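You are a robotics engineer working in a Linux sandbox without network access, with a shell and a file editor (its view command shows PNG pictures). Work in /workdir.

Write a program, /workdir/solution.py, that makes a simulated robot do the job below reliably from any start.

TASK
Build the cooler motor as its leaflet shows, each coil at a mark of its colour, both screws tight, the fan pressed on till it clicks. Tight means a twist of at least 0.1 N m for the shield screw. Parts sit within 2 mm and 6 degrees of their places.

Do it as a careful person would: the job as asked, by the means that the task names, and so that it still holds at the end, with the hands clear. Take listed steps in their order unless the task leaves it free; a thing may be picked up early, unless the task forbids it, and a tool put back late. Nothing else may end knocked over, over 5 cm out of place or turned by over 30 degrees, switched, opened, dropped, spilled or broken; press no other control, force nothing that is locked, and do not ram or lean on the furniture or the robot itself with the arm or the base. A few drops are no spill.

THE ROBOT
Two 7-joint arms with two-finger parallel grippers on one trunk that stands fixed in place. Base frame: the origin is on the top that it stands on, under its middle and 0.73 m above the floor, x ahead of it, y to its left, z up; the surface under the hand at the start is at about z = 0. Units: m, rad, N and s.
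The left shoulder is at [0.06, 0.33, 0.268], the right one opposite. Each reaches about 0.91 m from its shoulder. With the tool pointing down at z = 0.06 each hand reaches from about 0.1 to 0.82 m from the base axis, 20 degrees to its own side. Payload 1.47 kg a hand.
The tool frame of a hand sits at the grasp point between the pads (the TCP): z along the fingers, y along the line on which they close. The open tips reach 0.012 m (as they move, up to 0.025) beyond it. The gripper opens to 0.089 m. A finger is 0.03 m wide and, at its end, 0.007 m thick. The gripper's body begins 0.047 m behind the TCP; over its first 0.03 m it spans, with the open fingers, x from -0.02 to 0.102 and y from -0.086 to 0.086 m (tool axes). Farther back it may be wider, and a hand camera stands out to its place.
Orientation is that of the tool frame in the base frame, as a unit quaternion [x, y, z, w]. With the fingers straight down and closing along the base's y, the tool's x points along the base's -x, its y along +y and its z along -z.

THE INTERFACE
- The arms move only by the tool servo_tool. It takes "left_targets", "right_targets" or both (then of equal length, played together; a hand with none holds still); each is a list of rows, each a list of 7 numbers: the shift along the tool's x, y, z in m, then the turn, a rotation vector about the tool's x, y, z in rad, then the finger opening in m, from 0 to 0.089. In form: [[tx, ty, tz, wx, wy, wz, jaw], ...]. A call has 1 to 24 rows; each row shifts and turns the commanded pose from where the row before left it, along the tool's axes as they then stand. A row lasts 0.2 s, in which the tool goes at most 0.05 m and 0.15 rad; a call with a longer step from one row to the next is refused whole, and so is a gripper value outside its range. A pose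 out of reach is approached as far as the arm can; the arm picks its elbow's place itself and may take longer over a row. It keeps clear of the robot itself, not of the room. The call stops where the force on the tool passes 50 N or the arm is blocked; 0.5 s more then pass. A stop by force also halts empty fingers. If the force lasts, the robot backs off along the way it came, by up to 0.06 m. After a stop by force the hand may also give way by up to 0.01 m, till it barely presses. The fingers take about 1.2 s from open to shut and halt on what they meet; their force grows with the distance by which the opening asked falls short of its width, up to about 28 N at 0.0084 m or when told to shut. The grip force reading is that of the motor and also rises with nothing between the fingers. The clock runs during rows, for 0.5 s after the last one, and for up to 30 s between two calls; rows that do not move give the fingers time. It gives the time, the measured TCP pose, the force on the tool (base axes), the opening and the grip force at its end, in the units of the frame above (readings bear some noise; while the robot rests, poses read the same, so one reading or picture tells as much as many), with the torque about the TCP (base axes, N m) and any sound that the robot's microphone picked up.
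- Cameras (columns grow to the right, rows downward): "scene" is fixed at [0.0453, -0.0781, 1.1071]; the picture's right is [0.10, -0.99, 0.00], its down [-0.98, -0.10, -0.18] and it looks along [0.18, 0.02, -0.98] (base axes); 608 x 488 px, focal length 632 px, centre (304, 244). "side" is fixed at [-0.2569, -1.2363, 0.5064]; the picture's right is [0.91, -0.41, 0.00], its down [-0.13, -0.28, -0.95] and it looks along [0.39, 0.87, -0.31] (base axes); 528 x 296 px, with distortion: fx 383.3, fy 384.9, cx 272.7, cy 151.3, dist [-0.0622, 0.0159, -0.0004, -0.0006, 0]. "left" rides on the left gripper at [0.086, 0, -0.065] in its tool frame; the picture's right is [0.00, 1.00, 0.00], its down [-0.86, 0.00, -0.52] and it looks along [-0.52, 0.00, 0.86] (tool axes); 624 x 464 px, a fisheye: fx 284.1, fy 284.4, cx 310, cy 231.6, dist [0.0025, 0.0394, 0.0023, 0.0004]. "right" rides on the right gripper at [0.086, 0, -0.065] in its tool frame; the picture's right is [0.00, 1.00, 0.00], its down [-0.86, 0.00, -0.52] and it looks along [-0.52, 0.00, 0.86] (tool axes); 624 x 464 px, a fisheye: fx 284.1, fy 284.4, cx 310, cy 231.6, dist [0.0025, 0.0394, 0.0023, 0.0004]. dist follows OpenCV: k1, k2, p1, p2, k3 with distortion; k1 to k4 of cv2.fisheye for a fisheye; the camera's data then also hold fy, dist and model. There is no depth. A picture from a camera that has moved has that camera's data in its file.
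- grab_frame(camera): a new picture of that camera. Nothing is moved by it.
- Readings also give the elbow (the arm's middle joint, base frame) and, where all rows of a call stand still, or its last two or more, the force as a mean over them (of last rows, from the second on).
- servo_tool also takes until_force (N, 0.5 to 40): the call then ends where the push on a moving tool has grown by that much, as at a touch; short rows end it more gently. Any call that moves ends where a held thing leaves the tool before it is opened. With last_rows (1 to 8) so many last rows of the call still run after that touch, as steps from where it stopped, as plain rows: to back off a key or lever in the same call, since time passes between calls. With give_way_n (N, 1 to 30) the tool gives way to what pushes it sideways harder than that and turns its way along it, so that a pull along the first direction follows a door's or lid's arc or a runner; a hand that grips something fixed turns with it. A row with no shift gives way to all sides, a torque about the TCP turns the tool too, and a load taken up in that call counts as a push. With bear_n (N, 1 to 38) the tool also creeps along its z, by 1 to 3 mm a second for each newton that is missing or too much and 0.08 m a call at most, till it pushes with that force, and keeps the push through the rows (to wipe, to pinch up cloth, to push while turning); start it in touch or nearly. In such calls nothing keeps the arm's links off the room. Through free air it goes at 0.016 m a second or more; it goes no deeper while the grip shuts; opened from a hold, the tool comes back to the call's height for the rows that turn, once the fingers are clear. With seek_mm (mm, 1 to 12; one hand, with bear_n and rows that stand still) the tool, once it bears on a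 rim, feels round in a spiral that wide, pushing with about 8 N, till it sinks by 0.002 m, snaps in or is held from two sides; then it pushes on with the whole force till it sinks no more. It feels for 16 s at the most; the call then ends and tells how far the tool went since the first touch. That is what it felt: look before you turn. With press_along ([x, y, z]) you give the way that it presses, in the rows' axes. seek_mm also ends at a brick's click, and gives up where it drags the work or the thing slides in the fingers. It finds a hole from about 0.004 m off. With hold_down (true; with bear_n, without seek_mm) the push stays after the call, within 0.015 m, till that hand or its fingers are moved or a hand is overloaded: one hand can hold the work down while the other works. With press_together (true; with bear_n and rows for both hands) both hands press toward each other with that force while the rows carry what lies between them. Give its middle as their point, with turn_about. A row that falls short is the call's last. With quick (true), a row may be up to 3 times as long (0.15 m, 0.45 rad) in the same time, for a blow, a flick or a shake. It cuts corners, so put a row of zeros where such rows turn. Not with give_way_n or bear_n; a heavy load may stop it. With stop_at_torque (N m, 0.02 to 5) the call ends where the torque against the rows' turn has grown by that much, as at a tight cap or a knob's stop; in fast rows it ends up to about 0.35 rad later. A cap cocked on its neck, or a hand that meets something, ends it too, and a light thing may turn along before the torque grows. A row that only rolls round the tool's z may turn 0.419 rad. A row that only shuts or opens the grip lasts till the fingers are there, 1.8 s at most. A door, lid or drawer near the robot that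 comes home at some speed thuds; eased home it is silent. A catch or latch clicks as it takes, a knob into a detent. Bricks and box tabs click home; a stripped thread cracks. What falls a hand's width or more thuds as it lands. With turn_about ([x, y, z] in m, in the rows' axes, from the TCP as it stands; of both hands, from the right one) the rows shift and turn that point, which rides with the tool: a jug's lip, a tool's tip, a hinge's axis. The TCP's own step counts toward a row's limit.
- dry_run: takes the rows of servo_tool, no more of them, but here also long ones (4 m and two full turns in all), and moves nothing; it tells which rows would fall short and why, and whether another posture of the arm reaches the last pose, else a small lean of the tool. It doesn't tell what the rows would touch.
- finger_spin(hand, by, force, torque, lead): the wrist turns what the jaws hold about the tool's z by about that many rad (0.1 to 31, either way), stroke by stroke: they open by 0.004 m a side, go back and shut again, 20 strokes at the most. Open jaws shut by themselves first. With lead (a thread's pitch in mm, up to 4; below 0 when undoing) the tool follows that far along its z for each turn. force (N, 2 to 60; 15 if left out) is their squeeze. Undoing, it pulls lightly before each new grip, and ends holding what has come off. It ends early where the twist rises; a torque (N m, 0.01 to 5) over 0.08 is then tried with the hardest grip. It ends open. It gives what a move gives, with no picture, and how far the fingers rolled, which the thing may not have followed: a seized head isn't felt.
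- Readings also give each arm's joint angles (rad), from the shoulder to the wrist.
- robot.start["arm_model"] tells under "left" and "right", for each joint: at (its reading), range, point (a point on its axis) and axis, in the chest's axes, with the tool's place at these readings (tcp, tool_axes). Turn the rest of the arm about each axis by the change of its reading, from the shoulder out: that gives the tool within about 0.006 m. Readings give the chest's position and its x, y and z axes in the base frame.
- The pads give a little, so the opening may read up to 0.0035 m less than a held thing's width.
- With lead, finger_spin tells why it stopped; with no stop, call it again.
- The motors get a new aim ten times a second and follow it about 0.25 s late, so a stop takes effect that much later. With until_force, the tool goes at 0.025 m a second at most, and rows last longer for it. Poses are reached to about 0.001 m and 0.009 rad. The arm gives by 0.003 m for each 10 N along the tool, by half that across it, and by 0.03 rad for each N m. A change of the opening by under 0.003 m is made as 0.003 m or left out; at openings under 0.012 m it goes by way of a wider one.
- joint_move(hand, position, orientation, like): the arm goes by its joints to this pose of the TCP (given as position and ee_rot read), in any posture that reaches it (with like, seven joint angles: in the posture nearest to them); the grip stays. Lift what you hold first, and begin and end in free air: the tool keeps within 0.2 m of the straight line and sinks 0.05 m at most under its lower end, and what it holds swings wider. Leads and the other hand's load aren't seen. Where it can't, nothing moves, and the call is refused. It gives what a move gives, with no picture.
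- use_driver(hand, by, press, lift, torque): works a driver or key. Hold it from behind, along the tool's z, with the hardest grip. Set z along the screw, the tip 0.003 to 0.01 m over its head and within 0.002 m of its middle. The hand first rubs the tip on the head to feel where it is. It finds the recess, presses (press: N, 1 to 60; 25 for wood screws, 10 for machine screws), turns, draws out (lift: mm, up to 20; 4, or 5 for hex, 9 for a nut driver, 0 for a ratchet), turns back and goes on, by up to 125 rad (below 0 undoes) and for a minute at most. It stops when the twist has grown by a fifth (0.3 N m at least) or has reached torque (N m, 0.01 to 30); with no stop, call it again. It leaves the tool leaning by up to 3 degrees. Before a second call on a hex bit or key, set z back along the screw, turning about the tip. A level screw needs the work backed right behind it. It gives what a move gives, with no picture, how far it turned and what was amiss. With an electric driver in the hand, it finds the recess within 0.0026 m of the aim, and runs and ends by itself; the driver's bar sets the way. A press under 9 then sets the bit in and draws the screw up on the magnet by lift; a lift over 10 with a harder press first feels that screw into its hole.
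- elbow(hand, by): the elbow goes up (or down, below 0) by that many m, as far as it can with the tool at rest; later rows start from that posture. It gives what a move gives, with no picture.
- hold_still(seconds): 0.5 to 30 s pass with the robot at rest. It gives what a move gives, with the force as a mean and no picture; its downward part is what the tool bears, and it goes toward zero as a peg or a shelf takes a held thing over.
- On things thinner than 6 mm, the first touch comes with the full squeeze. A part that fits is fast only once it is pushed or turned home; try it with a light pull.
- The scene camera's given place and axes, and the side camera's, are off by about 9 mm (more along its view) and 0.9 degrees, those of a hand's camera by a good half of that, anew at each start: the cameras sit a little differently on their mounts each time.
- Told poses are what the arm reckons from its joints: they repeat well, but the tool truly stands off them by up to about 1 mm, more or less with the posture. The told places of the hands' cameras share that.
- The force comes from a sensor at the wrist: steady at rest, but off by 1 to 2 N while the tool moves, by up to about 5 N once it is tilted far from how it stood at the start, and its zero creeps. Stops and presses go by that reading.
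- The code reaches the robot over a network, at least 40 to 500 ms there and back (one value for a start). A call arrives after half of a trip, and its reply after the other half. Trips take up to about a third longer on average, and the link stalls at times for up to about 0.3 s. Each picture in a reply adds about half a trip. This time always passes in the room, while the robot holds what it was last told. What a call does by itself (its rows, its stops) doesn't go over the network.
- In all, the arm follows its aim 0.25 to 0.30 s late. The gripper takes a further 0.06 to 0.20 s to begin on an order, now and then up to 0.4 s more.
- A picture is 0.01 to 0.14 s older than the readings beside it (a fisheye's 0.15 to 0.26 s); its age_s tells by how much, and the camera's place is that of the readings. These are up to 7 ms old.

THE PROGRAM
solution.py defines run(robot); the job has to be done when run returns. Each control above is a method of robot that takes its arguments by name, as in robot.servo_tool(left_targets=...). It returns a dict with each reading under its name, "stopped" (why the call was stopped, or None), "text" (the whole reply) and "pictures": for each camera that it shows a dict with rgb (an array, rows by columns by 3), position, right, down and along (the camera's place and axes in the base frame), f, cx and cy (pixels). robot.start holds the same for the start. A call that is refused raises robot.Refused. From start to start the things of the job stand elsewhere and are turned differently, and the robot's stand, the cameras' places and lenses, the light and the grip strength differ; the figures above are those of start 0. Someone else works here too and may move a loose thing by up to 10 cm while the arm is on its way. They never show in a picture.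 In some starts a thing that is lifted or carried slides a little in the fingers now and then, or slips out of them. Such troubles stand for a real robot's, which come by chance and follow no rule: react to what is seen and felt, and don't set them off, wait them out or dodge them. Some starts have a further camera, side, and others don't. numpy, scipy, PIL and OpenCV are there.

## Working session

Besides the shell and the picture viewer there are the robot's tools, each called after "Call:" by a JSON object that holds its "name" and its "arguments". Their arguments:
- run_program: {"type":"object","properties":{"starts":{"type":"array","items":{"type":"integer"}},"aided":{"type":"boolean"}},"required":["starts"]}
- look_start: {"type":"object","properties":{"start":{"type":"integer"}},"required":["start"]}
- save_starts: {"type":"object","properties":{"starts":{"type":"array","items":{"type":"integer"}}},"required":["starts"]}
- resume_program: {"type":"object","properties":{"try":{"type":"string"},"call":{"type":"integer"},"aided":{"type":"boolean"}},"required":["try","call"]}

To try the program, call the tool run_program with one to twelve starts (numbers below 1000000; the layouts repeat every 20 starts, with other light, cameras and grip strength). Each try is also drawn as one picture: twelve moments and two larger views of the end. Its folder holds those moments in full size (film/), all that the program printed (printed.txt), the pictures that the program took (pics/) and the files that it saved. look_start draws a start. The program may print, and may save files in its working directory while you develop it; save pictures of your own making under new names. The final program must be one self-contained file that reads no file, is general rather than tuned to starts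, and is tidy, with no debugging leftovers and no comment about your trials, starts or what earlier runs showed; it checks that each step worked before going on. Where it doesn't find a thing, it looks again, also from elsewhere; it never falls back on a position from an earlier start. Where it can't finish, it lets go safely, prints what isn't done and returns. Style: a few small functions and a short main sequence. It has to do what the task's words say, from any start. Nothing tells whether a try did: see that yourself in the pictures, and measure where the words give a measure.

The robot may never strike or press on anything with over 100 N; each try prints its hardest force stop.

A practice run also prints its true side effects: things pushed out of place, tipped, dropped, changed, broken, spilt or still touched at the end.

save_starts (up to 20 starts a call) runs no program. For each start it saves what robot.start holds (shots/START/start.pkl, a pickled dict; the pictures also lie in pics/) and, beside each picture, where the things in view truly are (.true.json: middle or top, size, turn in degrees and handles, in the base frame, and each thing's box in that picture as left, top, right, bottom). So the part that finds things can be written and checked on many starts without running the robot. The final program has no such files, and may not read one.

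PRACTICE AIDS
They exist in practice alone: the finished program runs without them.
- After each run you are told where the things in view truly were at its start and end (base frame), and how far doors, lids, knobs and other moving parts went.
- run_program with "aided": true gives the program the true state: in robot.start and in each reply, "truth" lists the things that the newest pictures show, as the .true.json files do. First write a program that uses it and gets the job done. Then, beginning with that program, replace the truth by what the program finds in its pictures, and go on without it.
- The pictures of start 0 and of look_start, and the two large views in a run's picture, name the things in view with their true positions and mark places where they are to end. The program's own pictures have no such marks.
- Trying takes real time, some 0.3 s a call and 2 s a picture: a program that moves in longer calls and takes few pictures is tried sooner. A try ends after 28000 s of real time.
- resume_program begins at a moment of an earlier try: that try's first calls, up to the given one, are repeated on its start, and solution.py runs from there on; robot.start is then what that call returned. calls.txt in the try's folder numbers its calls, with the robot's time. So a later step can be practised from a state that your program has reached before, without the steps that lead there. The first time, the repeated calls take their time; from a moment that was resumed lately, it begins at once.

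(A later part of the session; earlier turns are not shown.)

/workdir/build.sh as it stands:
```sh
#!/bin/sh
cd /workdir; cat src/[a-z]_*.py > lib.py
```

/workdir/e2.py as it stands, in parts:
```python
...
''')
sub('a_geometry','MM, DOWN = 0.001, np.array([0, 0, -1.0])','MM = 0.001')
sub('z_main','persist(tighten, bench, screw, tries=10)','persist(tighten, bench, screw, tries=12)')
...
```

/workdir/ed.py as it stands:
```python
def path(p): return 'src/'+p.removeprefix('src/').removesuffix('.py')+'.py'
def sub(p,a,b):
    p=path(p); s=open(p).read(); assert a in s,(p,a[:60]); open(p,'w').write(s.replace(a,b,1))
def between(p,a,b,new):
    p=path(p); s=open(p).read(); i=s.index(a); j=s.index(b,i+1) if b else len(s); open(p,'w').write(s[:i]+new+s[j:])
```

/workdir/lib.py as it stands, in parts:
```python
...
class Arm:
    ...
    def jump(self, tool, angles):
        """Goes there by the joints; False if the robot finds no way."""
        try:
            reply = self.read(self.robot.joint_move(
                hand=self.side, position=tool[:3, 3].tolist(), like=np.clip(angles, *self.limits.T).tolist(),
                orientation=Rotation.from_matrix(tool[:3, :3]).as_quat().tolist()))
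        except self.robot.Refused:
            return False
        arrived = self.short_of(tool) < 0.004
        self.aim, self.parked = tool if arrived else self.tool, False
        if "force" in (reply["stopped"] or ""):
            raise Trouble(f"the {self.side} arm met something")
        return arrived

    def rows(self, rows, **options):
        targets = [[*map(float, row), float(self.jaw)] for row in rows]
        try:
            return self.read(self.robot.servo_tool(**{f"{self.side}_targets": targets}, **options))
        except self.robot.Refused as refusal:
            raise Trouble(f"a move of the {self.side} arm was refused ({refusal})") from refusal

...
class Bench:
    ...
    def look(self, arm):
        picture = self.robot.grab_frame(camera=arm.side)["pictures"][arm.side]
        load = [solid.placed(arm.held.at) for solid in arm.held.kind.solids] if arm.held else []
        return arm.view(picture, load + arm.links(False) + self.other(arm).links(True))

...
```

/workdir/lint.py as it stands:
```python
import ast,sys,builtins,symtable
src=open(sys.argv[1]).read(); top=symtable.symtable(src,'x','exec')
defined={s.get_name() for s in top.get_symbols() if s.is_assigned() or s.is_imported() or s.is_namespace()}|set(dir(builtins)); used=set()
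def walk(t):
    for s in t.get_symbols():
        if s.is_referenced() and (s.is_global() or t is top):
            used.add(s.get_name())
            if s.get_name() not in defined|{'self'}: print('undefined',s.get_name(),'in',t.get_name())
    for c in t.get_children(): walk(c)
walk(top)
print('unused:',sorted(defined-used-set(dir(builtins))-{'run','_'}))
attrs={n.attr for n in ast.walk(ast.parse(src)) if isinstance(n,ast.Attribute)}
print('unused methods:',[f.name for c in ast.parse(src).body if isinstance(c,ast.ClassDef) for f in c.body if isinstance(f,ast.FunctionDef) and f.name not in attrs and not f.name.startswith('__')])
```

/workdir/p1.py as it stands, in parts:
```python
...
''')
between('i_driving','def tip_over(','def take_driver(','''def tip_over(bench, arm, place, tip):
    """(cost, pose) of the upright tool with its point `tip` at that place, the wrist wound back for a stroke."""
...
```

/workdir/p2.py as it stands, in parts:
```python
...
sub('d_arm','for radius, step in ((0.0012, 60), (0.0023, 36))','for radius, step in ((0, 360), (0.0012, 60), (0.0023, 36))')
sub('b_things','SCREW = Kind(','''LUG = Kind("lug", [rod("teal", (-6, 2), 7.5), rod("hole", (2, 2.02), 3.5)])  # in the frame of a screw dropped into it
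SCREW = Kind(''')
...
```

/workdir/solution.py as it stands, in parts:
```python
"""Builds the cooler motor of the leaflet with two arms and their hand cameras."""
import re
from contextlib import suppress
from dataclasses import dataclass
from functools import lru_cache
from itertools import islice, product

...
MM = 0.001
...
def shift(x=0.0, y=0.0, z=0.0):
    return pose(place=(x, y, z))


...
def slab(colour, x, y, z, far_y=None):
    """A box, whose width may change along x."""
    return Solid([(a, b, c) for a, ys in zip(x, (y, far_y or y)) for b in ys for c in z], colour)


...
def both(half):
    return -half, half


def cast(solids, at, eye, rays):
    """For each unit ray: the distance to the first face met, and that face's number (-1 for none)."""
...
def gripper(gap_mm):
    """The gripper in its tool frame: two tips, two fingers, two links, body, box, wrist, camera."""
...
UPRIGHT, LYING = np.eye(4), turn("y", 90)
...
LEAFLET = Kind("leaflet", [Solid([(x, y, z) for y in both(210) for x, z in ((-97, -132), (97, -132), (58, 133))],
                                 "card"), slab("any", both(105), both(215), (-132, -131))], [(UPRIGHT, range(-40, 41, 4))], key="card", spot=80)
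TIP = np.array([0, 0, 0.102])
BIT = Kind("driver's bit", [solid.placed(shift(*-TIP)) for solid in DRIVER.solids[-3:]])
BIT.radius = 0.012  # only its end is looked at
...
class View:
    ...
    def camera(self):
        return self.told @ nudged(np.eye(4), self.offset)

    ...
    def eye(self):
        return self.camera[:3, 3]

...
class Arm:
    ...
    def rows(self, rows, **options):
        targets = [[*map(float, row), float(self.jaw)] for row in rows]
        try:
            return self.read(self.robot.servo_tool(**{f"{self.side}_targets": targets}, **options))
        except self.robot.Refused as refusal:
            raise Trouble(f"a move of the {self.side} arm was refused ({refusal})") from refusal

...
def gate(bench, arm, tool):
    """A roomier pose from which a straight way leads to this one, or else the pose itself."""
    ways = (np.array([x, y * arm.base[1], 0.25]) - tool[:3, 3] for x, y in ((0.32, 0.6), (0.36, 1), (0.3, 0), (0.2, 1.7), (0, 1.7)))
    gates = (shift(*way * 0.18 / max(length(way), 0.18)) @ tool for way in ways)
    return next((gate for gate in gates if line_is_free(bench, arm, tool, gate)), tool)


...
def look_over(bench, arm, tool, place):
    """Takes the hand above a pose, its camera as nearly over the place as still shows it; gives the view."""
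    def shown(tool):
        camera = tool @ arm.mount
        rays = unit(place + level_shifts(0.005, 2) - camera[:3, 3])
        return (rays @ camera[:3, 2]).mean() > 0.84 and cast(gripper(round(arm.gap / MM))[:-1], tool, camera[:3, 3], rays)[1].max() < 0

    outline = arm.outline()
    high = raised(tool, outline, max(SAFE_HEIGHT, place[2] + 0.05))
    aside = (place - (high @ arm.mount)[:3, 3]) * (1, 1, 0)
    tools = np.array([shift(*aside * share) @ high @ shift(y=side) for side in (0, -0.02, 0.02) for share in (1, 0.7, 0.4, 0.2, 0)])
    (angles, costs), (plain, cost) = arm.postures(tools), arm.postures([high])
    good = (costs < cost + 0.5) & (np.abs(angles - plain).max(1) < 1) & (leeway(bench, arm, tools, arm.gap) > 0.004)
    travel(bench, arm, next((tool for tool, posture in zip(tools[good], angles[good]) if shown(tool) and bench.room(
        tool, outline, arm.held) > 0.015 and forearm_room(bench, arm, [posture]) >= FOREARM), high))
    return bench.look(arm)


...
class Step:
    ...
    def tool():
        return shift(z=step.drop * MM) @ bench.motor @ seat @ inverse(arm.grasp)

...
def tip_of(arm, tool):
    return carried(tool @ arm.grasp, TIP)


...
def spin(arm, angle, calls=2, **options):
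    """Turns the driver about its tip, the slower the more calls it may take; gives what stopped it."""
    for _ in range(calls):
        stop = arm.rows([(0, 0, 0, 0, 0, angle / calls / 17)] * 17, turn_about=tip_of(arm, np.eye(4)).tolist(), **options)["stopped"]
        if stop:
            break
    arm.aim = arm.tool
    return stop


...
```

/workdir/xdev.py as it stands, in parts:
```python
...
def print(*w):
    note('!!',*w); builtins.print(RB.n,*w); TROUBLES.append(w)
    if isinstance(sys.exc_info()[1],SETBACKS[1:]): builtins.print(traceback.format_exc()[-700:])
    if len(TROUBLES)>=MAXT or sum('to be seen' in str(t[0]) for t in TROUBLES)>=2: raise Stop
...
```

```bash
cd /workdir && cat > e4.py <<'EOF'
from ed import *
sub('a_geometry','''"""Builds the cooler motor of the leaflet with two arms and their hand cameras."""''',
'''"""Builds the cooler motor of the leaflet with two arms and their hand cameras.

Each thing is known by its shape and colours and is found in the cameras' pictures. The parts are taken, brought
over their seats, lowered in by feel and checked by touch, one after another in the leaflet's order; a step that
goes wrong is tried anew from what is then seen. The main sequence stands at the end of the file.
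"""''')
sub('b_things','''                                 "card"), slab("any", both(105), both(215), (-132, -131))], [(UPRIGHT, range(-40, 41, 4))], key="card", spot=80)
''','''                                 "card"), slab("any", both(105), both(215), (-132, -131))],
               [(UPRIGHT, range(-40, 41, 4))], key="card", spot=80)
''')
sub('f_moves','''    ways = (np.array([x, y * arm.base[1], 0.25]) - tool[:3, 3] for x, y in ((0.32, 0.6), (0.36, 1), (0.3, 0), (0.2, 1.7), (0, 1.7)))
''','''    ways = (np.array([x, y * arm.base[1], 0.25]) - tool[:3, 3]
            for x, y in ((0.32, 0.6), (0.36, 1), (0.3, 0), (0.2, 1.7), (0, 1.7)))
''')
sub('f_moves','''        return (rays @ camera[:3, 2]).mean() > 0.84 and cast(gripper(round(arm.gap / MM))[:-1], tool, camera[:3, 3], rays)[1].max() < 0
''','''        faces = cast(gripper(round(arm.gap / MM))[:-1], tool, camera[:3, 3], rays)[1]
        return (rays @ camera[:3, 2]).mean() > 0.84 and faces.max() < 0
''')
sub('f_moves','''    tools = np.array([shift(*aside * share) @ high @ shift(y=side) for side in (0, -0.02, 0.02) for share in (1, 0.7, 0.4, 0.2, 0)])
''','''    tools = np.array([shift(*aside * share) @ high @ shift(y=side)
                      for side in (0, -0.02, 0.02) for share in (1, 0.7, 0.4, 0.2, 0)])
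''')
sub('i_driving','''    for _ in range(calls):
        stop = arm.rows([(0, 0, 0, 0, 0, angle / calls / 17)] * 17, turn_about=tip_of(arm, np.eye(4)).tolist(), **options)["stopped"]
''','''    rows = [(0, 0, 0, 0, 0, angle / calls / 17)] * 17
    for _ in range(calls):
        stop = arm.rows(rows, turn_about=tip_of(arm, np.eye(4)).tolist(), **options)["stopped"]
''')
EOF
python e4.py; python final.py; tail -45 solution.py; python - <<'EOF'
import importlib.util
s=importlib.util.spec_from_file_location('s','solution.py'); m=importlib.util.module_from_spec(s); s.loader.exec_module(m); print('ok',len(m.HOLDS))
EOF
cp solution.py final_v1.py
```

```text
unused: []
unused methods: []
2032 lines; longest 130 
    at = where_to(bench, arm, poses)
    if at is None:
        raise Trouble("the driver has to be taken another way")
    lay_down(bench, arm, at)


# ---------------------------------------------------------------- the job

BEFORE_SCREWING = [Step(WASHER, 6, 9.4, drop=10.3), Step(BEARING, 11, 13.8, drop=1.2),
                   *[Step(kind, 30, 49.4, drop=7.5) for kind in (RED_COIL, YELLOW_COIL) for _ in range(4)],
                   Step(ROTOR, 49.2, 90.8), Step(SPACER, 48.5, 53.3, gap=13), Step(BEARING, 57, 61.3, gap=14),
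                   Step(SHIELD, 55, 68.2, gap=18, drags=0), *[Step(SCREW, 48, 59.3, drop=1.5, drags=8)] * 2]
AFTER_SCREWING = [Step(SLINGER, 71, 74.1, gap=14), Step(FAN, 87, 96)]


def screw_down(bench):
    try:
        for screw in bench.of(SCREW):
            screw.tried = ()
            persist(tighten, bench, screw, tries=12)
    finally:
        persist(return_driver, bench, tries=8)


def clear_away(bench):
    """Lays down what is still held and takes both hands out of the way."""
    for arm in bench.arms:
        if arm.held:
            set_aside(bench, arm)
    for arm in bench.arms:
        park(bench, arm)


def run(robot):
    bench = Bench(robot)
    before, after = ([(step.kind.name, fit, [step], 16) for step in steps] for steps in (BEFORE_SCREWING, AFTER_SCREWING))
    jobs = [("finding the parts", survey, [], 3), *before, ("tightening the screws", screw_down, [], 1), *after]
    with suppress(*SETBACKS):
        while jobs:
            _, action, arguments, tries = jobs[0]
            persist(action, bench, *arguments, tries=tries)
            jobs.pop(0)
    with suppress(*SETBACKS):
        persist(clear_away, bench)
    print("Not done: " + ", ".join(job[0] for job in jobs) if jobs else "The motor is built.")
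ok 11
```

Call:
{"name": "run_program", "arguments": {"starts": [100,101,104,107,108,110,111,113,115,116,118,119]}}

```text
start 100: the program ran to its end; ended at 1879 s after 893 calls; force stops 0; side effects: none; picture: runs/041_start100/film.png
truly, at the start (base frame, m): blued spring washer middle [0.24, -0.272, 0.015], turned -90.0 degrees; sealed motor bearing middle [0.24, -0.327, 0.018], turned -90.0 degrees; red pole coil middle [0.259, 0.05, 0.02], turned -99.0 degrees; yellow pole coil middle [0.316, 0.023, 0.02], turned -43.0 degrees; red pole coil middle [0.092, 0.008, 0.02], turned -97.0 degrees; yellow pole coil middle [0.289, 0.103, 0.02], turned -35.0 degrees; red pole coil middle [0.155, 0.179, 0.02], turned -37.0 degrees; yellow pole coil middle [0.307, 0.202, 0.02], turned -12.0 degrees; red pole coil middle [0.163, 0.232, 0.02], turned 83.0 degrees; yellow pole coil middle [0.224, 0.175, 0.02], turned -178.0 degrees; cage rotor middle [0.527, -0.387, 0.042], turned -80.0 degrees; brass rotor spacer middle [0.171, -0.457, 0.005], turned -79.0 degrees; sealed motor bearing middle [0.24, -0.383, 0.018], turned -90.0 degrees; upper motor shield middle [0.435, 0.075, 0.013], turned -10.0 degrees; black water slinger middle [0.483, -0.156, 0.003], turned -38.0 degrees; shield screw middle [0.334, -0.278, 0.004], turned 94.0 degrees
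truly, at the end (base frame, m): sealed motor bearing middle [0.35, -0.089, 0.057], turned -55.0 degrees; red pole coil middle [0.386, -0.091, 0.03], turned -4.0 degrees; yellow pole coil middle [0.377, -0.066, 0.03], turned 42.0 degrees; red pole coil middle [0.315, -0.086, 0.03], turned -179.0 degrees; yellow pole coil middle [0.323, -0.112, 0.03], turned -138.0 degrees; red pole coil middle [0.353, -0.054, 0.03], turned 87.0 degrees; yellow pole coil middle [0.326, -0.062, 0.03], turned 131.0 degrees; red pole coil middle [0.348, -0.124, 0.03], turned -94.0 degrees; yellow pole coil middle [0.374, -0.116, 0.03], turned -48.0 degrees; cage rotor middle [0.35, -0.089, 0.049], turned -33.0 degrees; sealed motor bearing middle [0.35, -0.089, 0.01], turned -37.0 degrees; upper motor shield middle [0.35, -0.09, 0.055], turned -94.0 degrees; black water slinger middle [0.35, -0.089, 0.071], turned -66.0 degrees; shield screw middle [0.346, -0.155, 0.042], turned -104.0 degrees; cream cooling fan middle [0.35, -0.089, 0.087], turned 118.0 degrees; red cross screwdriver middle [0.326, -0.437, 0.015], turned 74.0 degrees
the red coil is not where it was; trying again
the screw is not tight yet; trying again
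the screw is not tight yet; trying again
The motor is built.

start 101: the program ran to its end; ended at 1948 s after 904 calls; force stops 0; side effects: none; picture: runs/041_start101/film.png
truly, at the start (base frame, m): blued spring washer middle [0.24, -0.372, 0.015], turned -90.0 degrees; sealed motor bearing middle [0.24, -0.427, 0.018], turned -90.0 degrees; red pole coil middle [0.287, 0.068, 0.02], turned 141.0 degrees; yellow pole coil middle [0.201, -0.166, 0.02], turned 45.0 degrees; red pole coil middle [0.137, -0.047, 0.02], turned -172.0 degrees; yellow pole coil middle [0.263, -0.034, 0.02], turned 25.0 degrees; red pole coil middle [0.204, 0.034, 0.02], turned 134.0 degrees; yellow pole coil middle [0.129, 0.027, 0.02], turned -134.0 degrees; red pole coil middle [0.127, 0.098, 0.02], turned 34.0 degrees; yellow pole coil middle [0.282, 0.162, 0.02], turned -99.0 degrees; cage rotor middle [0.454, -0.258, 0.042], turned 4.0 degrees; brass rotor spacer middle [0.4, -0.583, 0.005], turned -162.0 degrees; sealed motor bearing middle [0.24, -0.483, 0.018], turned -90.0 degrees; upper motor shield middle [0.435, -0.025, 0.013], turned -10.0 degrees; black water slinger middle [0.094, -0.418, 0.003], turned 67.0 degrees; shield screw middle [0.506, -0.334, 0.004], turned -55.0 degrees
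truly, at the end (base frame, m): blued spring washer middle [0.351, -0.191, 0.005], turned -16.0 degrees; sealed motor bearing middle [0.352, -0.191, 0.01], turned -32.0 degrees; red pole coil middle [0.317, -0.185, 0.03], turned 170.0 degrees; yellow pole coil middle [0.323, -0.21, 0.03], turned -143.0 degrees; red pole coil middle [0.345, -0.225, 0.03], turned -99.0 degrees; yellow pole coil middle [0.372, -0.219, 0.03], turned -55.0 degrees; red pole coil middle [0.386, -0.196, 0.03], turned -9.0 degrees; yellow pole coil middle [0.331, -0.162, 0.03], turned 126.0 degrees; red pole coil middle [0.358, -0.156, 0.03], turned 82.0 degrees; yellow pole coil middle [0.38, -0.17, 0.03], turned 35.0 degrees; cage rotor middle [0.352, -0.191, 0.049], turned 21.0 degrees; brass rotor spacer middle [0.352, -0.191, 0.049], turned -103.0 degrees; sealed motor bearing middle [0.352, -0.191, 0.057], turned 33.0 degrees; upper motor shield middle [0.352, -0.191, 0.055], turned -99.0 degrees; black water slinger middle [0.352, -0.191, 0.071], turned 157.0 degrees; shield screw middle [0.362, -0.125, 0.042], turned 11.0 degrees
The motor is built.

start 104: the program ran to its end; ended at 1463 s after 530 calls; force stops 0; side effects: none; picture: runs/041_start104/film.png
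truly, at the start (base frame, m): blued spring washer middle [0.24, -0.222, 0.015], turned -90.0 degrees; sealed motor bearing middle [0.24, -0.277, 0.018], turned -90.0 degrees; red pole coil middle [0.184, 0.149, 0.02], turned 35.0 degrees; yellow pole coil middle [0.18, -0.007, 0.02], turned 28.0 degrees; red pole coil middle [0.258, 0.142, 0.02], turned 37.0 degrees; yellow pole coil middle [0.313, 0.093, 0.02], turned 9.0 degrees; red pole coil middle [0.112, 0.139, 0.02], turned 4.0 degrees; yellow pole coil middle [0.316, 0.195, 0.02], turned 23.0 degrees; red pole coil middle [0.177, 0.206, 0.02], turned 23.0 degrees; yellow pole coil middle [0.328, 0.267, 0.02], turned 90.0 degrees; cage rotor middle [0.479, -0.094, 0.042], turned 29.0 degrees; brass rotor spacer middle [0.278, -0.465, 0.005], turned 87.0 degrees; sealed motor bearing middle [0.24, -0.333, 0.018], turned -90.0 degrees; upper motor shield middle [0.435, 0.125, 0.013], turned -10.0 degrees; black water slinger middle [0.233, -0.036, 0.003], turned 25.0 degrees; shield screw middle [0.379, -0.253, 0.004], turned -72.0 degrees
truly, at the end (base frame, m): blued spring washer middle [0.355, -0.041, 0.006], turned 151.0 degrees; sealed motor bearing middle [0.355, -0.041, 0.011], turned -47.0 degrees; red pole coil middle [0.184, 0.149, 0.02], turned 35.0 degrees; yellow pole coil middle [0.18, -0.007, 0.02], turned 28.0 degrees; red pole coil middle [0.258, 0.142, 0.02], turned 37.0 degrees; yellow pole coil middle [0.313, 0.093, 0.02], turned 9.0 degrees; red pole coil middle [0.112, 0.139, 0.02], turned 4.0 degrees; yellow pole coil middle [0.316, 0.195, 0.02], turned 23.0 degrees; red pole coil middle [0.177, 0.206, 0.02], turned 23.0 degrees; yellow pole coil middle [0.328, 0.267, 0.02],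 turned 90.0 degrees; cage rotor middle [0.479, -0.094, 0.042], turned 29.0 degrees; brass rotor spacer middle [0.278, -0.465, 0.005], turned 87.0 degrees; sealed motor bearing middle [0.24, 0.03, 0.004], turned -32.0 degrees; upper motor shield middle [0.435, 0.125, 0.013], turned -10.0 degrees; black water slinger middle [0.233, -0.036, 0.003], turned 25.0 degrees; shield screw middle [0.379, -0.253, 0.004], turned -72.0 degrees
the right camera's pictures disagree; trying again
the bearing slipped out; trying again
the bearing would not go in; trying again
the bearing slipped out; trying again
the bearing does not sit right (8.0 mm high); trying again
the bearing does not sit right (8.1 mm high); trying again
the bearing would not go in; trying again
the bearing would not go in; trying again
the bearing would not go in; trying again
the bearing slipped out; trying again
the bearing would not go in; trying again
the bearing would not go in; trying again
the bearing has to be taken another way; trying again
the bearing has to be taken another way; trying again
the bearing is not where it was; trying again
the bearing would not go in; trying again
the bearing would not go in
Not done: bearing, red coil, red coil, red coil, red coil, yellow coil, yellow coil, yellow coil, yellow coil, rotor, spacer, bearing, shield, screw, screw, tightening the screws, slinger, fan

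start 107: the program ran to its end; ended at 2339 s after 1103 calls; force stops 0; side effects: cm driver is still touched; picture: runs/041_start107/film.png
truly, at the start (base frame, m): blued spring washer middle [0.24, -0.172, 0.015], turned -90.0 degrees; sealed motor bearing middle [0.24, -0.227, 0.018], turned -90.0 degrees; red pole coil middle [0.265, 0.163, 0.02], turned 106.0 degrees; yellow pole coil middle [0.221, 0.115, 0.02], turned 79.0 degrees; red pole coil middle [0.142, 0.247, 0.02], turned -167.0 degrees; yellow pole coil middle [0.298, 0.216, 0.02], turned -20.0 degrees; red pole coil middle [0.221, 0.255, 0.02], turned 50.0 degrees; yellow pole coil middle [0.331, 0.307, 0.02], turned 112.0 degrees; red pole coil middle [0.18, 0.328, 0.02], turned 40.0 degrees; yellow pole coil middle [0.345, 0.415, 0.02], turned 157.0 degrees; cage rotor middle [0.236, -0.065, 0.042], turned 137.0 degrees; brass rotor spacer middle [0.299, -0.281, 0.005], turned 107.0 degrees; sealed motor bearing middle [0.24, -0.283, 0.018], turned -90.0 degrees; upper motor shield middle [0.435, 0.175, 0.013], turned -10.0 degrees; black water slinger middle [0.167, -0.055, 0.003], turned -138.0 degrees; shield screw middle [0.587, -0.228, 0.004], turned -80.0 degrees
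truly, at the end (base frame, m): blued spring washer middle [0.35, 0.009, 0.005], turned 142.0 degrees; sealed motor bearing middle [0.35, 0.01, 0.057], turned 161.0 degrees; red pole coil middle [0.315, 0.013, 0.03], turned 173.0 degrees; yellow pole coil middle [0.328, 0.037, 0.03], turned 129.0 degrees; red pole coil middle [0.354, 0.045, 0.03], turned 85.0 degrees; yellow pole coil middle [0.323, -0.013, 0.03], turned -140.0 degrees; red pole coil middle [0.347, -0.026, 0.03], turned -95.0 degrees; yellow pole coil middle [0.373, -0.018, 0.03], turned -52.0 degrees; red pole coil middle [0.386, 0.005, 0.03], turned -3.0 degrees; yellow pole coil middle [0.378, 0.031, 0.03], turned 41.0 degrees; cage rotor middle [0.35, 0.01, 0.049], turned 110.0 degrees; brass rotor spacer middle [0.35, 0.009, 0.049], turned 64.0 degrees; sealed motor bearing middle [0.35, 0.009, 0.01], turned -64.0 degrees; upper motor shield middle [0.35, 0.01, 0.055], turned -96.0 degrees; black water slinger middle [0.167, -0.055, 0.003], turned -138.0 degrees; shield screw middle [0.344, -0.056, 0.042], turned 54.0 degrees
the bearing slipped out; trying again
the yellow coil is not where it was; trying again
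the fingers did not close on the screw as they should; trying again
the right hand was held up; trying again
the right hand was held up; trying again
the right hand was held up; trying again
the screw is not tight yet; trying again
the screw is not tight yet; trying again
the screw is not tight yet; trying again
the left hand was held up; trying again
the screw is not tight yet; trying again
the driver's tip did not meet the bench; trying again
the driver's tip did not meet the bench; trying again
the driver's tip did not meet the bench; trying again
the driver's tip did not meet the bench; trying again
the driver's tip did not meet the bench; trying again
the driver's tip did not meet the bench; trying again
the driver's tip did not meet the bench
the right hand was held up; trying again
the right hand was held up; trying again
the right hand was held up; trying again
the fingers did not close on the driver as they should; trying again
the fingers did not close on the driver as they should; trying again
the fingers did not close on the driver as they should; trying again
the fingers did not close on the driver as they should; trying again
the fingers did not close on the driver as they should
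the fingers did not close on the driver as they should
there is no spot for the driver; trying again
there is no spot for the driver; trying again
there is no spot for the driver
Not done: tightening the screws, slinger, fan

start 108: the program ran to its end; ended at 2228 s after 1003 calls; force stops 0; side effects: none; picture: runs/041_start108/film.png
truly, at the start (base frame, m): blued spring washer middle [0.19, -0.172, 0.015], turned -90.0 degrees; sealed motor bearing middle [0.19, -0.227, 0.018], turned -90.0 degrees; red pole coil middle [0.168, 0.009, 0.02], turned 130.0 degrees; yellow pole coil middle [0.254, 0.125, 0.02], turned -34.0 degrees; red pole coil middle [0.055, 0.155, 0.02], turned -135.0 degrees; yellow pole coil middle [0.154, 0.124, 0.02], turned -12.0 degrees; red pole coil middle [0.112, 0.236, 0.02], turned 30.0 degrees; yellow pole coil middle [0.288, 0.295, 0.02], turned 15.0 degrees; red pole coil middle [0.001, 0.221, 0.02], turned 118.0 degrees; yellow pole coil middle [0.146, 0.291, 0.02], turned 139.0 degrees; cage rotor middle [0.08, 0.062, 0.042], turned 147.0 degrees; brass rotor spacer middle [0.242, -0.37, 0.005], turned -122.0 degrees; sealed motor bearing middle [0.19, -0.283, 0.018], turned -90.0 degrees; upper motor shield middle [0.378, 0.176, 0.013], turned -7.0 degrees; black water slinger middle [0.128, -0.119, 0.003], turned -124.0 degrees; shield screw middle [0.455, -0.256, 0.004], turned -141.0 degrees
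truly, at the end (base frame, m): sealed motor bearing middle [0.305, 0.01, 0.057], turned -116.0 degrees; red pole coil middle [0.27, 0.01, 0.03], turned -177.0 degrees; yellow pole coil middle [0.33, 0.035, 0.03], turned 45.0 degrees; red pole coil middle [0.305, -0.026, 0.03], turned -88.0 degrees; yellow pole coil middle [0.331, -0.015, 0.03], turned -45.0 degrees; red pole coil middle [0.306, 0.045, 0.03], turned 90.0 degrees; yellow pole coil middle [0.281, 0.035, 0.03], turned 137.0 degrees; yellow pole coil middle [0.281, -0.016, 0.03], turned -135.0 degrees; cage rotor middle [0.305, 0.01, 0.049], turned 180.0 degrees; sealed motor bearing middle [0.305, 0.01, 0.01], turned -44.0 degrees; upper motor shield middle [0.305, 0.01, 0.055], turned -90.0 degrees; black water slinger middle [0.305, 0.01, 0.071], turned -31.0 degrees; shield screw middle [0.306, -0.056, 0.042], turned -126.0 degrees; cream cooling fan middle [0.305, 0.01, 0.087], turned 180.0 degrees; scrap tray middle [0.235, 0.74, 0.013], turned -90.0 degrees
the driver has slid in the hand or off the screw; trying again
the fingers did not close on the slinger as they should; trying again
the fingers did not close on the slinger as they should; trying again
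the fingers did not close on the slinger as they should; trying again
The motor is built.

start 110: the program ran to its end; ended at 2245 s after 1059 calls; force stops 0; side effects: none; picture: runs/041_start110/film.png
truly, at the start (base frame, m): blued spring washer middle [0.24, -0.172, 0.015], turned -90.0 degrees; sealed motor bearing middle [0.24, -0.227, 0.018], turned -90.0 degrees; red pole coil middle [0.217, 0.041, 0.02], turned -93.0 degrees; yellow pole coil middle [0.255, 0.127, 0.02], turned -30.0 degrees; red pole coil middle [0.103, 0.206, 0.02], turned -152.0 degrees; yellow pole coil middle [0.219, 0.19, 0.02], turned 129.0 degrees; red pole coil middle [0.242, 0.26, 0.02], turned 125.0 degrees; yellow pole coil middle [0.302, 0.261, 0.02], turned -1.0 degrees; red pole coil middle [0.257, 0.397, 0.02], turned -57.0 degrees; yellow pole coil middle [0.3, 0.335, 0.02], turned -42.0 degrees; cage rotor middle [0.119, -0.158, 0.038], turned 131.0 degrees; brass rotor spacer middle [0.341, -0.121, 0.005], turned 34.0 degrees; sealed motor bearing middle [0.24, -0.283, 0.018], turned -90.0 degrees; upper motor shield middle [0.425, 0.183, 0.013], turned -8.0 degrees; black water slinger middle [0.144, -0.188, 0.003], turned -8.0 degrees; shield screw middle [0.357, -0.167, 0.004], turned 120.0 degrees
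truly, at the end (base frame, m): blued spring washer middle [0.356, 0.009, 0.005], turned 141.0 degrees; sealed motor bearing middle [0.357, 0.008, 0.057], turned -167.0 degrees; red pole coil middle [0.392, 0.003, 0.03], turned -9.0 degrees; yellow pole coil middle [0.385, 0.029, 0.03], turned 37.0 degrees; yellow pole coil middle [0.335, 0.037, 0.03], turned 125.0 degrees; red pole coil middle [0.321, 0.014, 0.03], turned 172.0 degrees; yellow pole coil middle [0.378, -0.021, 0.03], turned -53.0 degrees; red pole coil middle [0.351, -0.027, 0.03], turned -99.0 degrees; yellow pole coil middle [0.328, -0.013, 0.03], turned -143.0 degrees; cage rotor middle [0.357, 0.008, 0.049], turned -114.0 degrees; brass rotor spacer middle [0.357, 0.008, 0.049], turned -34.0 degrees; sealed motor bearing middle [0.357, 0.008, 0.01], turned -65.0 degrees; upper motor shield middle [0.356, 0.008, 0.055], turned -98.0 degrees; black water slinger middle [0.357, 0.008, 0.071], turned -28.0 degrees; shield screw middle [0.366, 0.074, 0.042], turned 59.0 degrees; shield screw middle [0.347, -0.057, 0.042], turned -99.0 degrees
the yellow coil is not where it was; trying again
the screw is not tight yet; trying again
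the driver has slid in the hand or off the screw; trying again
the screw is not tight yet; trying again
The motor is built.

start 111: the program ran to its end; ended at 1901 s after 884 calls; force stops 1, the hardest at 50 N; side effects: none; picture: runs/041_start111/film.png
truly, at the start (base frame, m): blued spring washer middle [0.24, -0.172, 0.015], turned -90.0 degrees; sealed motor bearing middle [0.24, -0.227, 0.018], turned -90.0 degrees; red pole coil middle [0.168, 0.001, 0.02], turned 102.0 degrees; yellow pole coil middle [0.235, 0.047, 0.02], turned 81.0 degrees; red pole coil middle [0.141, 0.187, 0.02], turned 51.0 degrees; yellow pole coil middle [0.188, 0.101, 0.02], turned 2.0 degrees; red pole coil middle [0.137, 0.251, 0.02], turned 0.0 degrees; yellow pole coil middle [0.259, 0.231, 0.02], turned 46.0 degrees; red pole coil middle [0.249, 0.351, 0.02], turned -139.0 degrees; yellow pole coil middle [0.304, 0.332, 0.02], turned -123.0 degrees; cage rotor middle [0.106, 0.02, 0.042], turned 143.0 degrees; brass rotor spacer middle [0.185, -0.28, 0.005], turned 92.0 degrees; sealed motor bearing middle [0.24, -0.283, 0.018], turned -90.0 degrees; upper motor shield middle [0.435, 0.175, 0.013], turned -10.0 degrees; black water slinger middle [0.282, -0.106, 0.003], turned 162.0 degrees; shield screw middle [0.283, -0.289, 0.004], turned 91.0 degrees
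truly, at the end (base frame, m): blued spring washer middle [0.355, 0.014, 0.005], turned 143.0 degrees; sealed motor bearing middle [0.355, 0.014, 0.01], turned -152.0 degrees; red pole coil middle [0.391, 0.015, 0.03], turned 2.0 degrees; yellow pole coil middle [0.381, -0.01, 0.03], turned -43.0 degrees; red pole coil middle [0.355, 0.05, 0.03], turned 91.0 degrees; yellow pole coil middle [0.38, 0.04, 0.03], turned 46.0 degrees; red pole coil middle [0.356, -0.021, 0.03], turned -87.0 degrees; yellow pole coil middle [0.33, 0.039, 0.03], turned 136.0 degrees; red pole coil middle [0.32, 0.013, 0.03], turned -179.0 degrees; yellow pole coil middle [0.331, -0.011, 0.03], turned -132.0 degrees; cage rotor middle [0.355, 0.014, 0.049], turned -173.0 degrees; brass rotor spacer middle [0.355, 0.014, 0.049], turned 126.0 degrees; sealed motor bearing middle [0.355, 0.015, 0.057], turned -43.0 degrees; upper motor shield middle [0.356, 0.015, 0.055], turned -89.0 degrees; black water slinger middle [0.356, 0.014, 0.071], turned -171.0 degrees; shield screw middle [0.357, -0.052, 0.042], turned -118.0 degrees
The motor is built.

start 113: the program ran to its end; ended at 2472 s after 1161 calls; force stops 0; side effects: none; picture: runs/041_start113/film.png
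truly, at the start (base frame, m): blued spring washer middle [0.24, -0.472, 0.015], turned -90.0 degrees; sealed motor bearing middle [0.24, -0.527, 0.018], turned -90.0 degrees; red pole coil middle [0.17, -0.189, 0.02], turned 124.0 degrees; yellow pole coil middle [0.313, -0.15, 0.02], turned -6.0 degrees; red pole coil middle [0.245, -0.195, 0.02], turned 0.0 degrees; yellow pole coil middle [0.316, -0.105, 0.02], turned -1.0 degrees; red pole coil middle [0.354, 0.02, 0.02], turned -2.0 degrees; yellow pole coil middle [0.256, -0.089, 0.02], turned 37.0 degrees; red pole coil middle [0.063, -0.105, 0.02], turned -104.0 degrees; yellow pole coil middle [0.207, 0.081, 0.02], turned 175.0 degrees; cage rotor middle [0.153, -0.587, 0.042], turned 118.0 degrees; brass rotor spacer middle [0.211, -0.092, 0.005], turned -95.0 degrees; sealed motor bearing middle [0.24, -0.583, 0.018], turned -90.0 degrees; upper motor shield middle [0.435, -0.125, 0.013], turned -10.0 degrees; black water slinger middle [0.259, -0.336, 0.003], turned 55.0 degrees; shield screw middle [0.296, -0.396, 0.004], turned 50.0 degrees
truly, at the end (base frame, m): blued spring washer middle [0.356, -0.29, 0.005], turned 4.0 degrees; sealed motor bearing middle [0.356, -0.29, 0.057], turned 22.0 degrees; red pole coil middle [0.32, -0.291, 0.03], turned -180.0 degrees; yellow pole coil middle [0.381, -0.315, 0.03], turned -45.0 degrees; red pole coil middle [0.356, -0.254, 0.03], turned 90.0 degrees; yellow pole coil middle [0.33, -0.316, 0.03], turned -136.0 degrees; red pole coil middle [0.391, -0.29, 0.03], turned 0.0 degrees; yellow pole coil middle [0.33, -0.265, 0.03], turned 134.0 degrees; red pole coil middle [0.356, -0.326, 0.03], turned -90.0 degrees; yellow pole coil middle [0.38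, -0.264, 0.03], turned 44.0 degrees; cage rotor middle [0.355, -0.29, 0.049], turned -169.0 degrees; sealed motor bearing middle [0.355, -0.29, 0.01], turned 4.0 degrees; upper motor shield middle [0.356, -0.29, 0.055], turned -89.0 degrees; black water slinger middle [0.355, -0.29, 0.071], turned -29.0 degrees; shield screw middle [0.355, -0.224, 0.042], turned 93.0 degrees; shield screw middle [0.356, -0.356, 0.042], turned -104.0 degrees
the bearing has to be taken another way; trying again
the red coil is not where it was; trying again
the driver slipped out; trying again
the driver has slid in the hand or off the screw; trying again
the driver has slid in the hand or off the screw; trying again
the screw is not tight yet; trying again
The motor is built.

start 115: the program ran to its end; ended at 1935 s after 866 calls; force stops 0; side effects: none; picture: runs/041_start115/film.png
truly, at the start (base frame, m): blued spring washer middle [0.24, -0.272, 0.015], turned -90.0 degrees; sealed motor bearing middle [0.24, -0.327, 0.018], turned -90.0 degrees; red pole coil middle [0.256, -0.037, 0.02], turned 100.0 degrees; yellow pole coil middle [0.314, 0.018, 0.02], turned 21.0 degrees; red pole coil middle [0.213, 0.048, 0.02], turned 112.0 degrees; yellow pole coil middle [0.224, 0.116, 0.02], turned -109.0 degrees; red pole coil middle [0.079, 0.071, 0.02], turned -164.0 degrees; yellow pole coil middle [0.228, 0.167, 0.02], turned 120.0 degrees; red pole coil middle [0.138, 0.237, 0.02], turned 170.0 degrees; yellow pole coil middle [0.315, 0.138, 0.02], turned -3.0 degrees; cage rotor middle [0.505, -0.34, 0.042], turned 11.0 degrees; brass rotor spacer middle [0.49, -0.232, 0.005], turned -174.0 degrees; sealed motor bearing middle [0.24, -0.383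, 0.018], turned -90.0 degrees; upper motor shield middle [0.435, 0.075, 0.013], turned -10.0 degrees; black water slinger middle [0.575, -0.368, 0.003], turned -88.0 degrees; shield screw middle [0.478, -0.17, 0.004], turned 167.0 degrees
truly, at the end (base frame, m): blued spring washer middle [0.354, -0.093, 0.005], turned -114.0 degrees; sealed motor bearing middle [0.353, -0.093, 0.057], turned -121.0 degrees; red pole coil middle [0.318, -0.089, 0.03], turned 174.0 degrees; yellow pole coil middle [0.331, -0.065, 0.03], turned 129.0 degrees; red pole coil middle [0.349, -0.129, 0.03], turned -96.0 degrees; yellow pole coil middle [0.375, -0.121, 0.03], turned -51.0 degrees; red pole coil middle [0.357, -0.057, 0.03], turned 84.0 degrees; yellow pole coil middle [0.325, -0.116, 0.03], turned -141.0 degrees; red pole coil middle [0.389, -0.097, 0.03], turned -6.0 degrees; yellow pole coil middle [0.381, -0.071, 0.03], turned 39.0 degrees; cage rotor middle [0.354, -0.093, 0.049], turned 49.0 degrees; brass rotor spacer middle [0.354, -0.093, 0.049], turned 158.0 degrees; sealed motor bearing middle [0.354, -0.093, 0.01], turned -24.0 degrees; upper motor shield middle [0.353, -0.093, 0.055], turned -86.0 degrees; black water slinger middle [0.575, -0.368, 0.003], turned -88.0 degrees; shield screw middle [0.348, -0.028, 0.042], turned 109.0 degrees
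the red coil slipped out; trying again
the red coil slipped out; trying again
the bearing slipped out; trying again
the screw does not sit right (-3.2 mm high); trying again
the screw is not where it was; trying again
the fingers did not close on the screw as they should; trying again
the fingers did not close on the screw as they should; trying again
the screw lies otherwise than it seemed; trying again
the fingers did not close on the screw as they should; trying again
the screw is not where it was; trying again
there is no room for the fingers at the driver; trying again
the screw lies otherwise than it seemed; trying again
the screw is not where it was; trying again
the screw lies otherwise than it seemed; trying again
the fingers did not close on the screw as they should; trying again
the screw is not where it was; trying again
the screw is not where it was; trying again
the screw lies otherwise than it seemed; trying again
the screw is not where it was; trying again
the fingers did not close on the screw as they should
Not done: screw, tightening the screws, slinger, fan

start 116: the program ran to its end; ended at 2391 s after 1037 calls; force stops 0; side effects: none; picture: runs/041_start116/film.png
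truly, at the start (base frame, m): blued spring washer middle [0.24, -0.272, 0.015], turned -90.0 degrees; sealed motor bearing middle [0.24, -0.327, 0.018], turned -90.0 degrees; red pole coil middle [0.171, -0.034, 0.02], turned -93.0 degrees; yellow pole coil middle [0.185, -0.083, 0.02], turned -164.0 degrees; red pole coil middle [0.284, 0.032, 0.02], turned 22.0 degrees; yellow pole coil middle [0.314, 0.114, 0.02], turned -29.0 degrees; red pole coil middle [0.206, 0.102, 0.02], turned -5.0 degrees; yellow pole coil middle [0.208, 0.159, 0.02], turned 6.0 degrees; red pole coil middle [0.183, 0.327, 0.02], turned 11.0 degrees; yellow pole coil middle [0.163, 0.258, 0.02], turned 157.0 degrees; cage rotor middle [0.352, -0.398, 0.022], turned -91.0 degrees; brass rotor spacer middle [0.187, 0.017, 0.005], turned -112.0 degrees; sealed motor bearing middle [0.24, -0.383, 0.018], turned -90.0 degrees; upper motor shield middle [0.433, 0.08, 0.013], turned -11.0 degrees; black water slinger middle [0.229, -0.019, 0.003], turned -7.0 degrees; shield screw middle [0.319, -0.244, 0.004], turned -1.0 degrees
truly, at the end (base frame, m): blued spring washer middle [0.354, -0.09, 0.005], turned -105.0 degrees; sealed motor bearing middle [0.355, -0.09, 0.01], turned -40.0 degrees; red pole coil middle [0.319, -0.09, 0.03], turned 179.0 degrees; yellow pole coil middle [0.329, -0.115, 0.03], turned -135.0 degrees; red pole coil middle [0.354, -0.125, 0.03], turned -91.0 degrees; yellow pole coil middle [0.38, -0.065, 0.03], turned 44.0 degrees; red pole coil middle [0.355, -0.055, 0.03], turned 93.0 degrees; yellow pole coil middle [0.33, -0.065, 0.03], turned 135.0 degrees; red pole coil middle [0.39, -0.091, 0.03], turned 0.0 degrees; yellow pole coil middle [0.38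, -0.115, 0.03], turned -45.0 degrees; cage rotor middle [0.355, -0.09, 0.049], turned -54.0 degrees; brass rotor spacer middle [0.355, -0.09, 0.049], turned -149.0 degrees; sealed motor bearing middle [0.355, -0.09, 0.057], turned -34.0 degrees; upper motor shield middle [0.354, -0.09, 0.055], turned -90.0 degrees; black water slinger middle [0.355, -0.09, 0.071], turned -33.0 degrees; shield screw middle [0.354, -0.156, 0.042], turned -141.0 degrees
the yellow coil is not where it was; trying again
the driver slipped out; trying again
the driver slipped out; trying again
the driver has slid in the hand or off the screw; trying again
the screw is not tight yet; trying again
The motor is built.

start 118: the program ran to its end; ended at 2562 s after 1003 calls; force stops 1, the hardest at 50 N; side effects: none; picture: runs/041_start118/film.png
truly, at the start (base frame, m): blued spring washer middle [0.24, -0.272, 0.015], turned -90.0 degrees; sealed motor bearing middle [0.239, -0.327, 0.018], turned -91.0 degrees; red pole coil middle [0.204, 0.021, 0.02], turned -64.0 degrees; yellow pole coil middle [0.276, 0.013, 0.02], turned -1.0 degrees; red pole coil middle [0.218, 0.128, 0.02], turned 112.0 degrees; yellow pole coil middle [0.396, 0.078, 0.02], turned -7.0 degrees; red pole coil middle [0.205, 0.192, 0.02], turned -9.0 degrees; yellow pole coil middle [0.317, 0.077, 0.02], turned 6.0 degrees; red pole coil middle [0.254, 0.351, 0.02], turned 11.0 degrees; yellow pole coil middle [0.303, 0.254, 0.02], turned 108.0 degrees; cage rotor middle [0.475, -0.16, 0.042], turned -70.0 degrees; brass rotor spacer middle [0.111, -0.263, 0.005], turned -45.0 degrees; sealed motor bearing middle [0.24, -0.383, 0.018], turned -90.0 degrees; upper motor shield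 middle [0.173, -0.127, 0.013], turned -25.0 degrees; black water slinger middle [0.487, -0.289, 0.003], turned -58.0 degrees; shield screw middle [0.389, -0.318, 0.004], turned -42.0 degrees
truly, at the end (base frame, m): blued spring washer middle [0.356, -0.092, 0.005], turned -108.0 degrees; sealed motor bearing middle [0.356, -0.092, 0.01], turned -47.0 degrees; yellow pole coil middle [0.329, -0.115, 0.03], turned -140.0 degrees; yellow pole coil middle [0.379, -0.119, 0.03], turned -50.0 degrees; red pole coil middle [0.32, -0.089, 0.03], turned 175.0 degrees; yellow pole coil middle [0.383, -0.069, 0.03], turned 40.0 degrees; yellow pole coil middle [0.333, -0.065, 0.03], turned 130.0 degrees; cage rotor middle [0.356, -0.092, 0.049], turned -47.0 degrees; sealed motor bearing middle [0.356, -0.092, 0.057], turned -20.0 degrees; upper motor shield middle [0.356, -0.092, 0.055], turned -95.0 degrees; black water slinger middle [0.356, -0.092, 0.071], turned -174.0 degrees; shield screw middle [0.35, -0.158, 0.042], turned -88.0 degrees; shield screw middle [0.362, -0.026, 0.042], turned 57.0 degrees; cream cooling fan middle [0.356, -0.092, 0.087], turned -124.0 degrees; scrap tray middle [0.285, 0.64, 0.013], turned -90.0 degrees; red cross screwdriver middle [0.328, -0.432, 0.015], turned 95.0 degrees
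the red coil slipped out; trying again
the red coil is not where it was; trying again
the red coil slipped out; trying again
the red coil slipped out; trying again
The motor is built.

start 119: the program ran to its end; ended at 2494 s after 1017 calls; force stops 0; side effects: none; picture: runs/041_start119/film.png
truly, at the start (base frame, m): blued spring washer middle [0.24, -0.172, 0.015], turned -90.0 degrees; sealed motor bearing middle [0.24, -0.227, 0.018], turned -90.0 degrees; red pole coil middle [0.208, 0.102, 0.02], turned -123.0 degrees; yellow pole coil middle [0.444, 0.05, 0.02], turned -6.0 degrees; red pole coil middle [0.169, 0.239, 0.02], turned 57.0 degrees; yellow pole coil middle [0.286, 0.141, 0.02], turned 2.0 degrees; red pole coil middle [0.25, 0.233, 0.02], turned -27.0 degrees; yellow pole coil middle [0.281, 0.305, 0.02], turned 0.0 degrees; red pole coil middle [0.163, 0.187, 0.02], turned -23.0 degrees; yellow pole coil middle [0.197, 0.327, 0.02], turned -143.0 degrees; cage rotor middle [0.23, 0.029, 0.042], turned -46.0 degrees; brass rotor spacer middle [0.241, -0.042, 0.005], turned -10.0 degrees; sealed motor bearing middle [0.24, -0.283, 0.018], turned -90.0 degrees; upper motor shield middle [0.432, 0.189, 0.013], turned -9.0 degrees; black water slinger middle [0.126, 0.001, 0.003], turned 6.0 degrees; shield screw middle [0.291, -0.128, 0.004], turned 23.0 degrees
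truly, at the end (base frame, m): sealed motor bearing middle [0.354, 0.013, 0.01], turned -167.0 degrees; red pole coil middle [0.389, 0.011, 0.03], turned -2.0 degrees; yellow pole coil middle [0.328, -0.01, 0.03], turned -136.0 degrees; red pole coil middle [0.352, -0.022, 0.03], turned -95.0 degrees; yellow pole coil middle [0.378, -0.013, 0.03], turned -49.0 degrees; red pole coil middle [0.319, 0.014, 0.03], turned 174.0 degrees; yellow pole coil middle [0.38, 0.037, 0.03], turned 43.0 degrees; red pole coil middle [0.356, 0.049, 0.03], turned 90.0 degrees; yellow pole coil middle [0.33, 0.04, 0.03], turned 135.0 degrees; cage rotor middle [0.354, 0.013, 0.049], turned -19.0 degrees; sealed motor bearing middle [0.354, 0.013, 0.057], turned -58.0 degrees; upper motor shield middle [0.354, 0.013, 0.055], turned -93.0 degrees; black water slinger middle [0.354, 0.013, 0.071], turned -25.0 degrees; shield screw middle [0.357, 0.079, 0.042], turned 34.0 degrees; shield screw middle [0.351, -0.053, 0.042], turned -108.0 degrees; cream cooling fan middle [0.354, 0.013, 0.087], turned -1.0 degrees
the red coil is not where it was; trying again
the screw slipped out; trying again
the screw is not tight yet; trying again
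the screw is not tight yet; trying again
The motor is built.
```

```bash
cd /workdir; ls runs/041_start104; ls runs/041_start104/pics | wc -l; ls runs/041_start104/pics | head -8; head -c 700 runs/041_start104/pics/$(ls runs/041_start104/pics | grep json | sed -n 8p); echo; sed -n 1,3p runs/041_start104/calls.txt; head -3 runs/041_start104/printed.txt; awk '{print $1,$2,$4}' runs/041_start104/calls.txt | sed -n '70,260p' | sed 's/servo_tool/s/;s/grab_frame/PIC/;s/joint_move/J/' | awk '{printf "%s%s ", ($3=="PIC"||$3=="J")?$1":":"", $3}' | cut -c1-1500
```

```text
calls.txt
film
film.png
pics
printed.txt
solution.py
240
000_left.json
000_left.png
000_right.json
000_right.png
000_scene.json
000_scene.png
000_side.json
000_side.png
{"position": [0.2384, -0.0578, 0.1924], "right": [-0.5023, 0.8646, 0.0016], "down": [0.7411, 0.4295, 0.5161], "along": [0.4456, 0.2605, -0.8566], "f": 284.1, "cx": 310.0, "cy": 231.6, "fy": 284.4, "dist": [0.0025, 0.0394, 0.0023, 0.0004], "model": "fisheye", "age_s": 0.213}
1 0.1 s grab_frame
2 0.4 s grab_frame
3 12.0 s joint_move
the right camera's pictures disagree; trying again
the bearing slipped out; trying again
the bearing would not go in; trying again
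70:J 71:J 72:PIC 73:J 74:PIC 75:J 76:PIC 77:J 78:PIC s 80:J 81:PIC s s 84:PIC s s s s 89:J 90:PIC s s 93:PIC s s s s s s s s s s s s s 107:J 108:J 109:PIC s s 112:PIC s s s s 117:J 118:PIC s s s s 123:J 124:PIC 125:J 126:PIC 127:J 128:PIC 129:J 130:PIC 131:J 132:PIC 133:J 134:PIC 135:J 136:PIC 137:J 138:PIC 139:J 140:PIC 141:J 142:PIC 143:J 144:PIC 145:J 146:PIC 147:J 148:PIC s s 151:J 152:PIC s s 155:PIC s s s s 160:J 161:PIC s s 164:PIC s s s s s s s s s s 175:J 176:PIC s s 179:PIC s s s s s s s s s s 190:J 191:PIC s s s 195:J 196:PIC 197:J 198:PIC 199:J 200:PIC s 202:J 203:J 204:PIC s s 207:J 208:PIC s s 211:PIC s s s s 216:J 217:PIC s s 220:PIC s s s s s s s s s s s s s s s s s s s s s s s s s s s 248:J 249:PIC s s 252:PIC s s s s s s s s 
```

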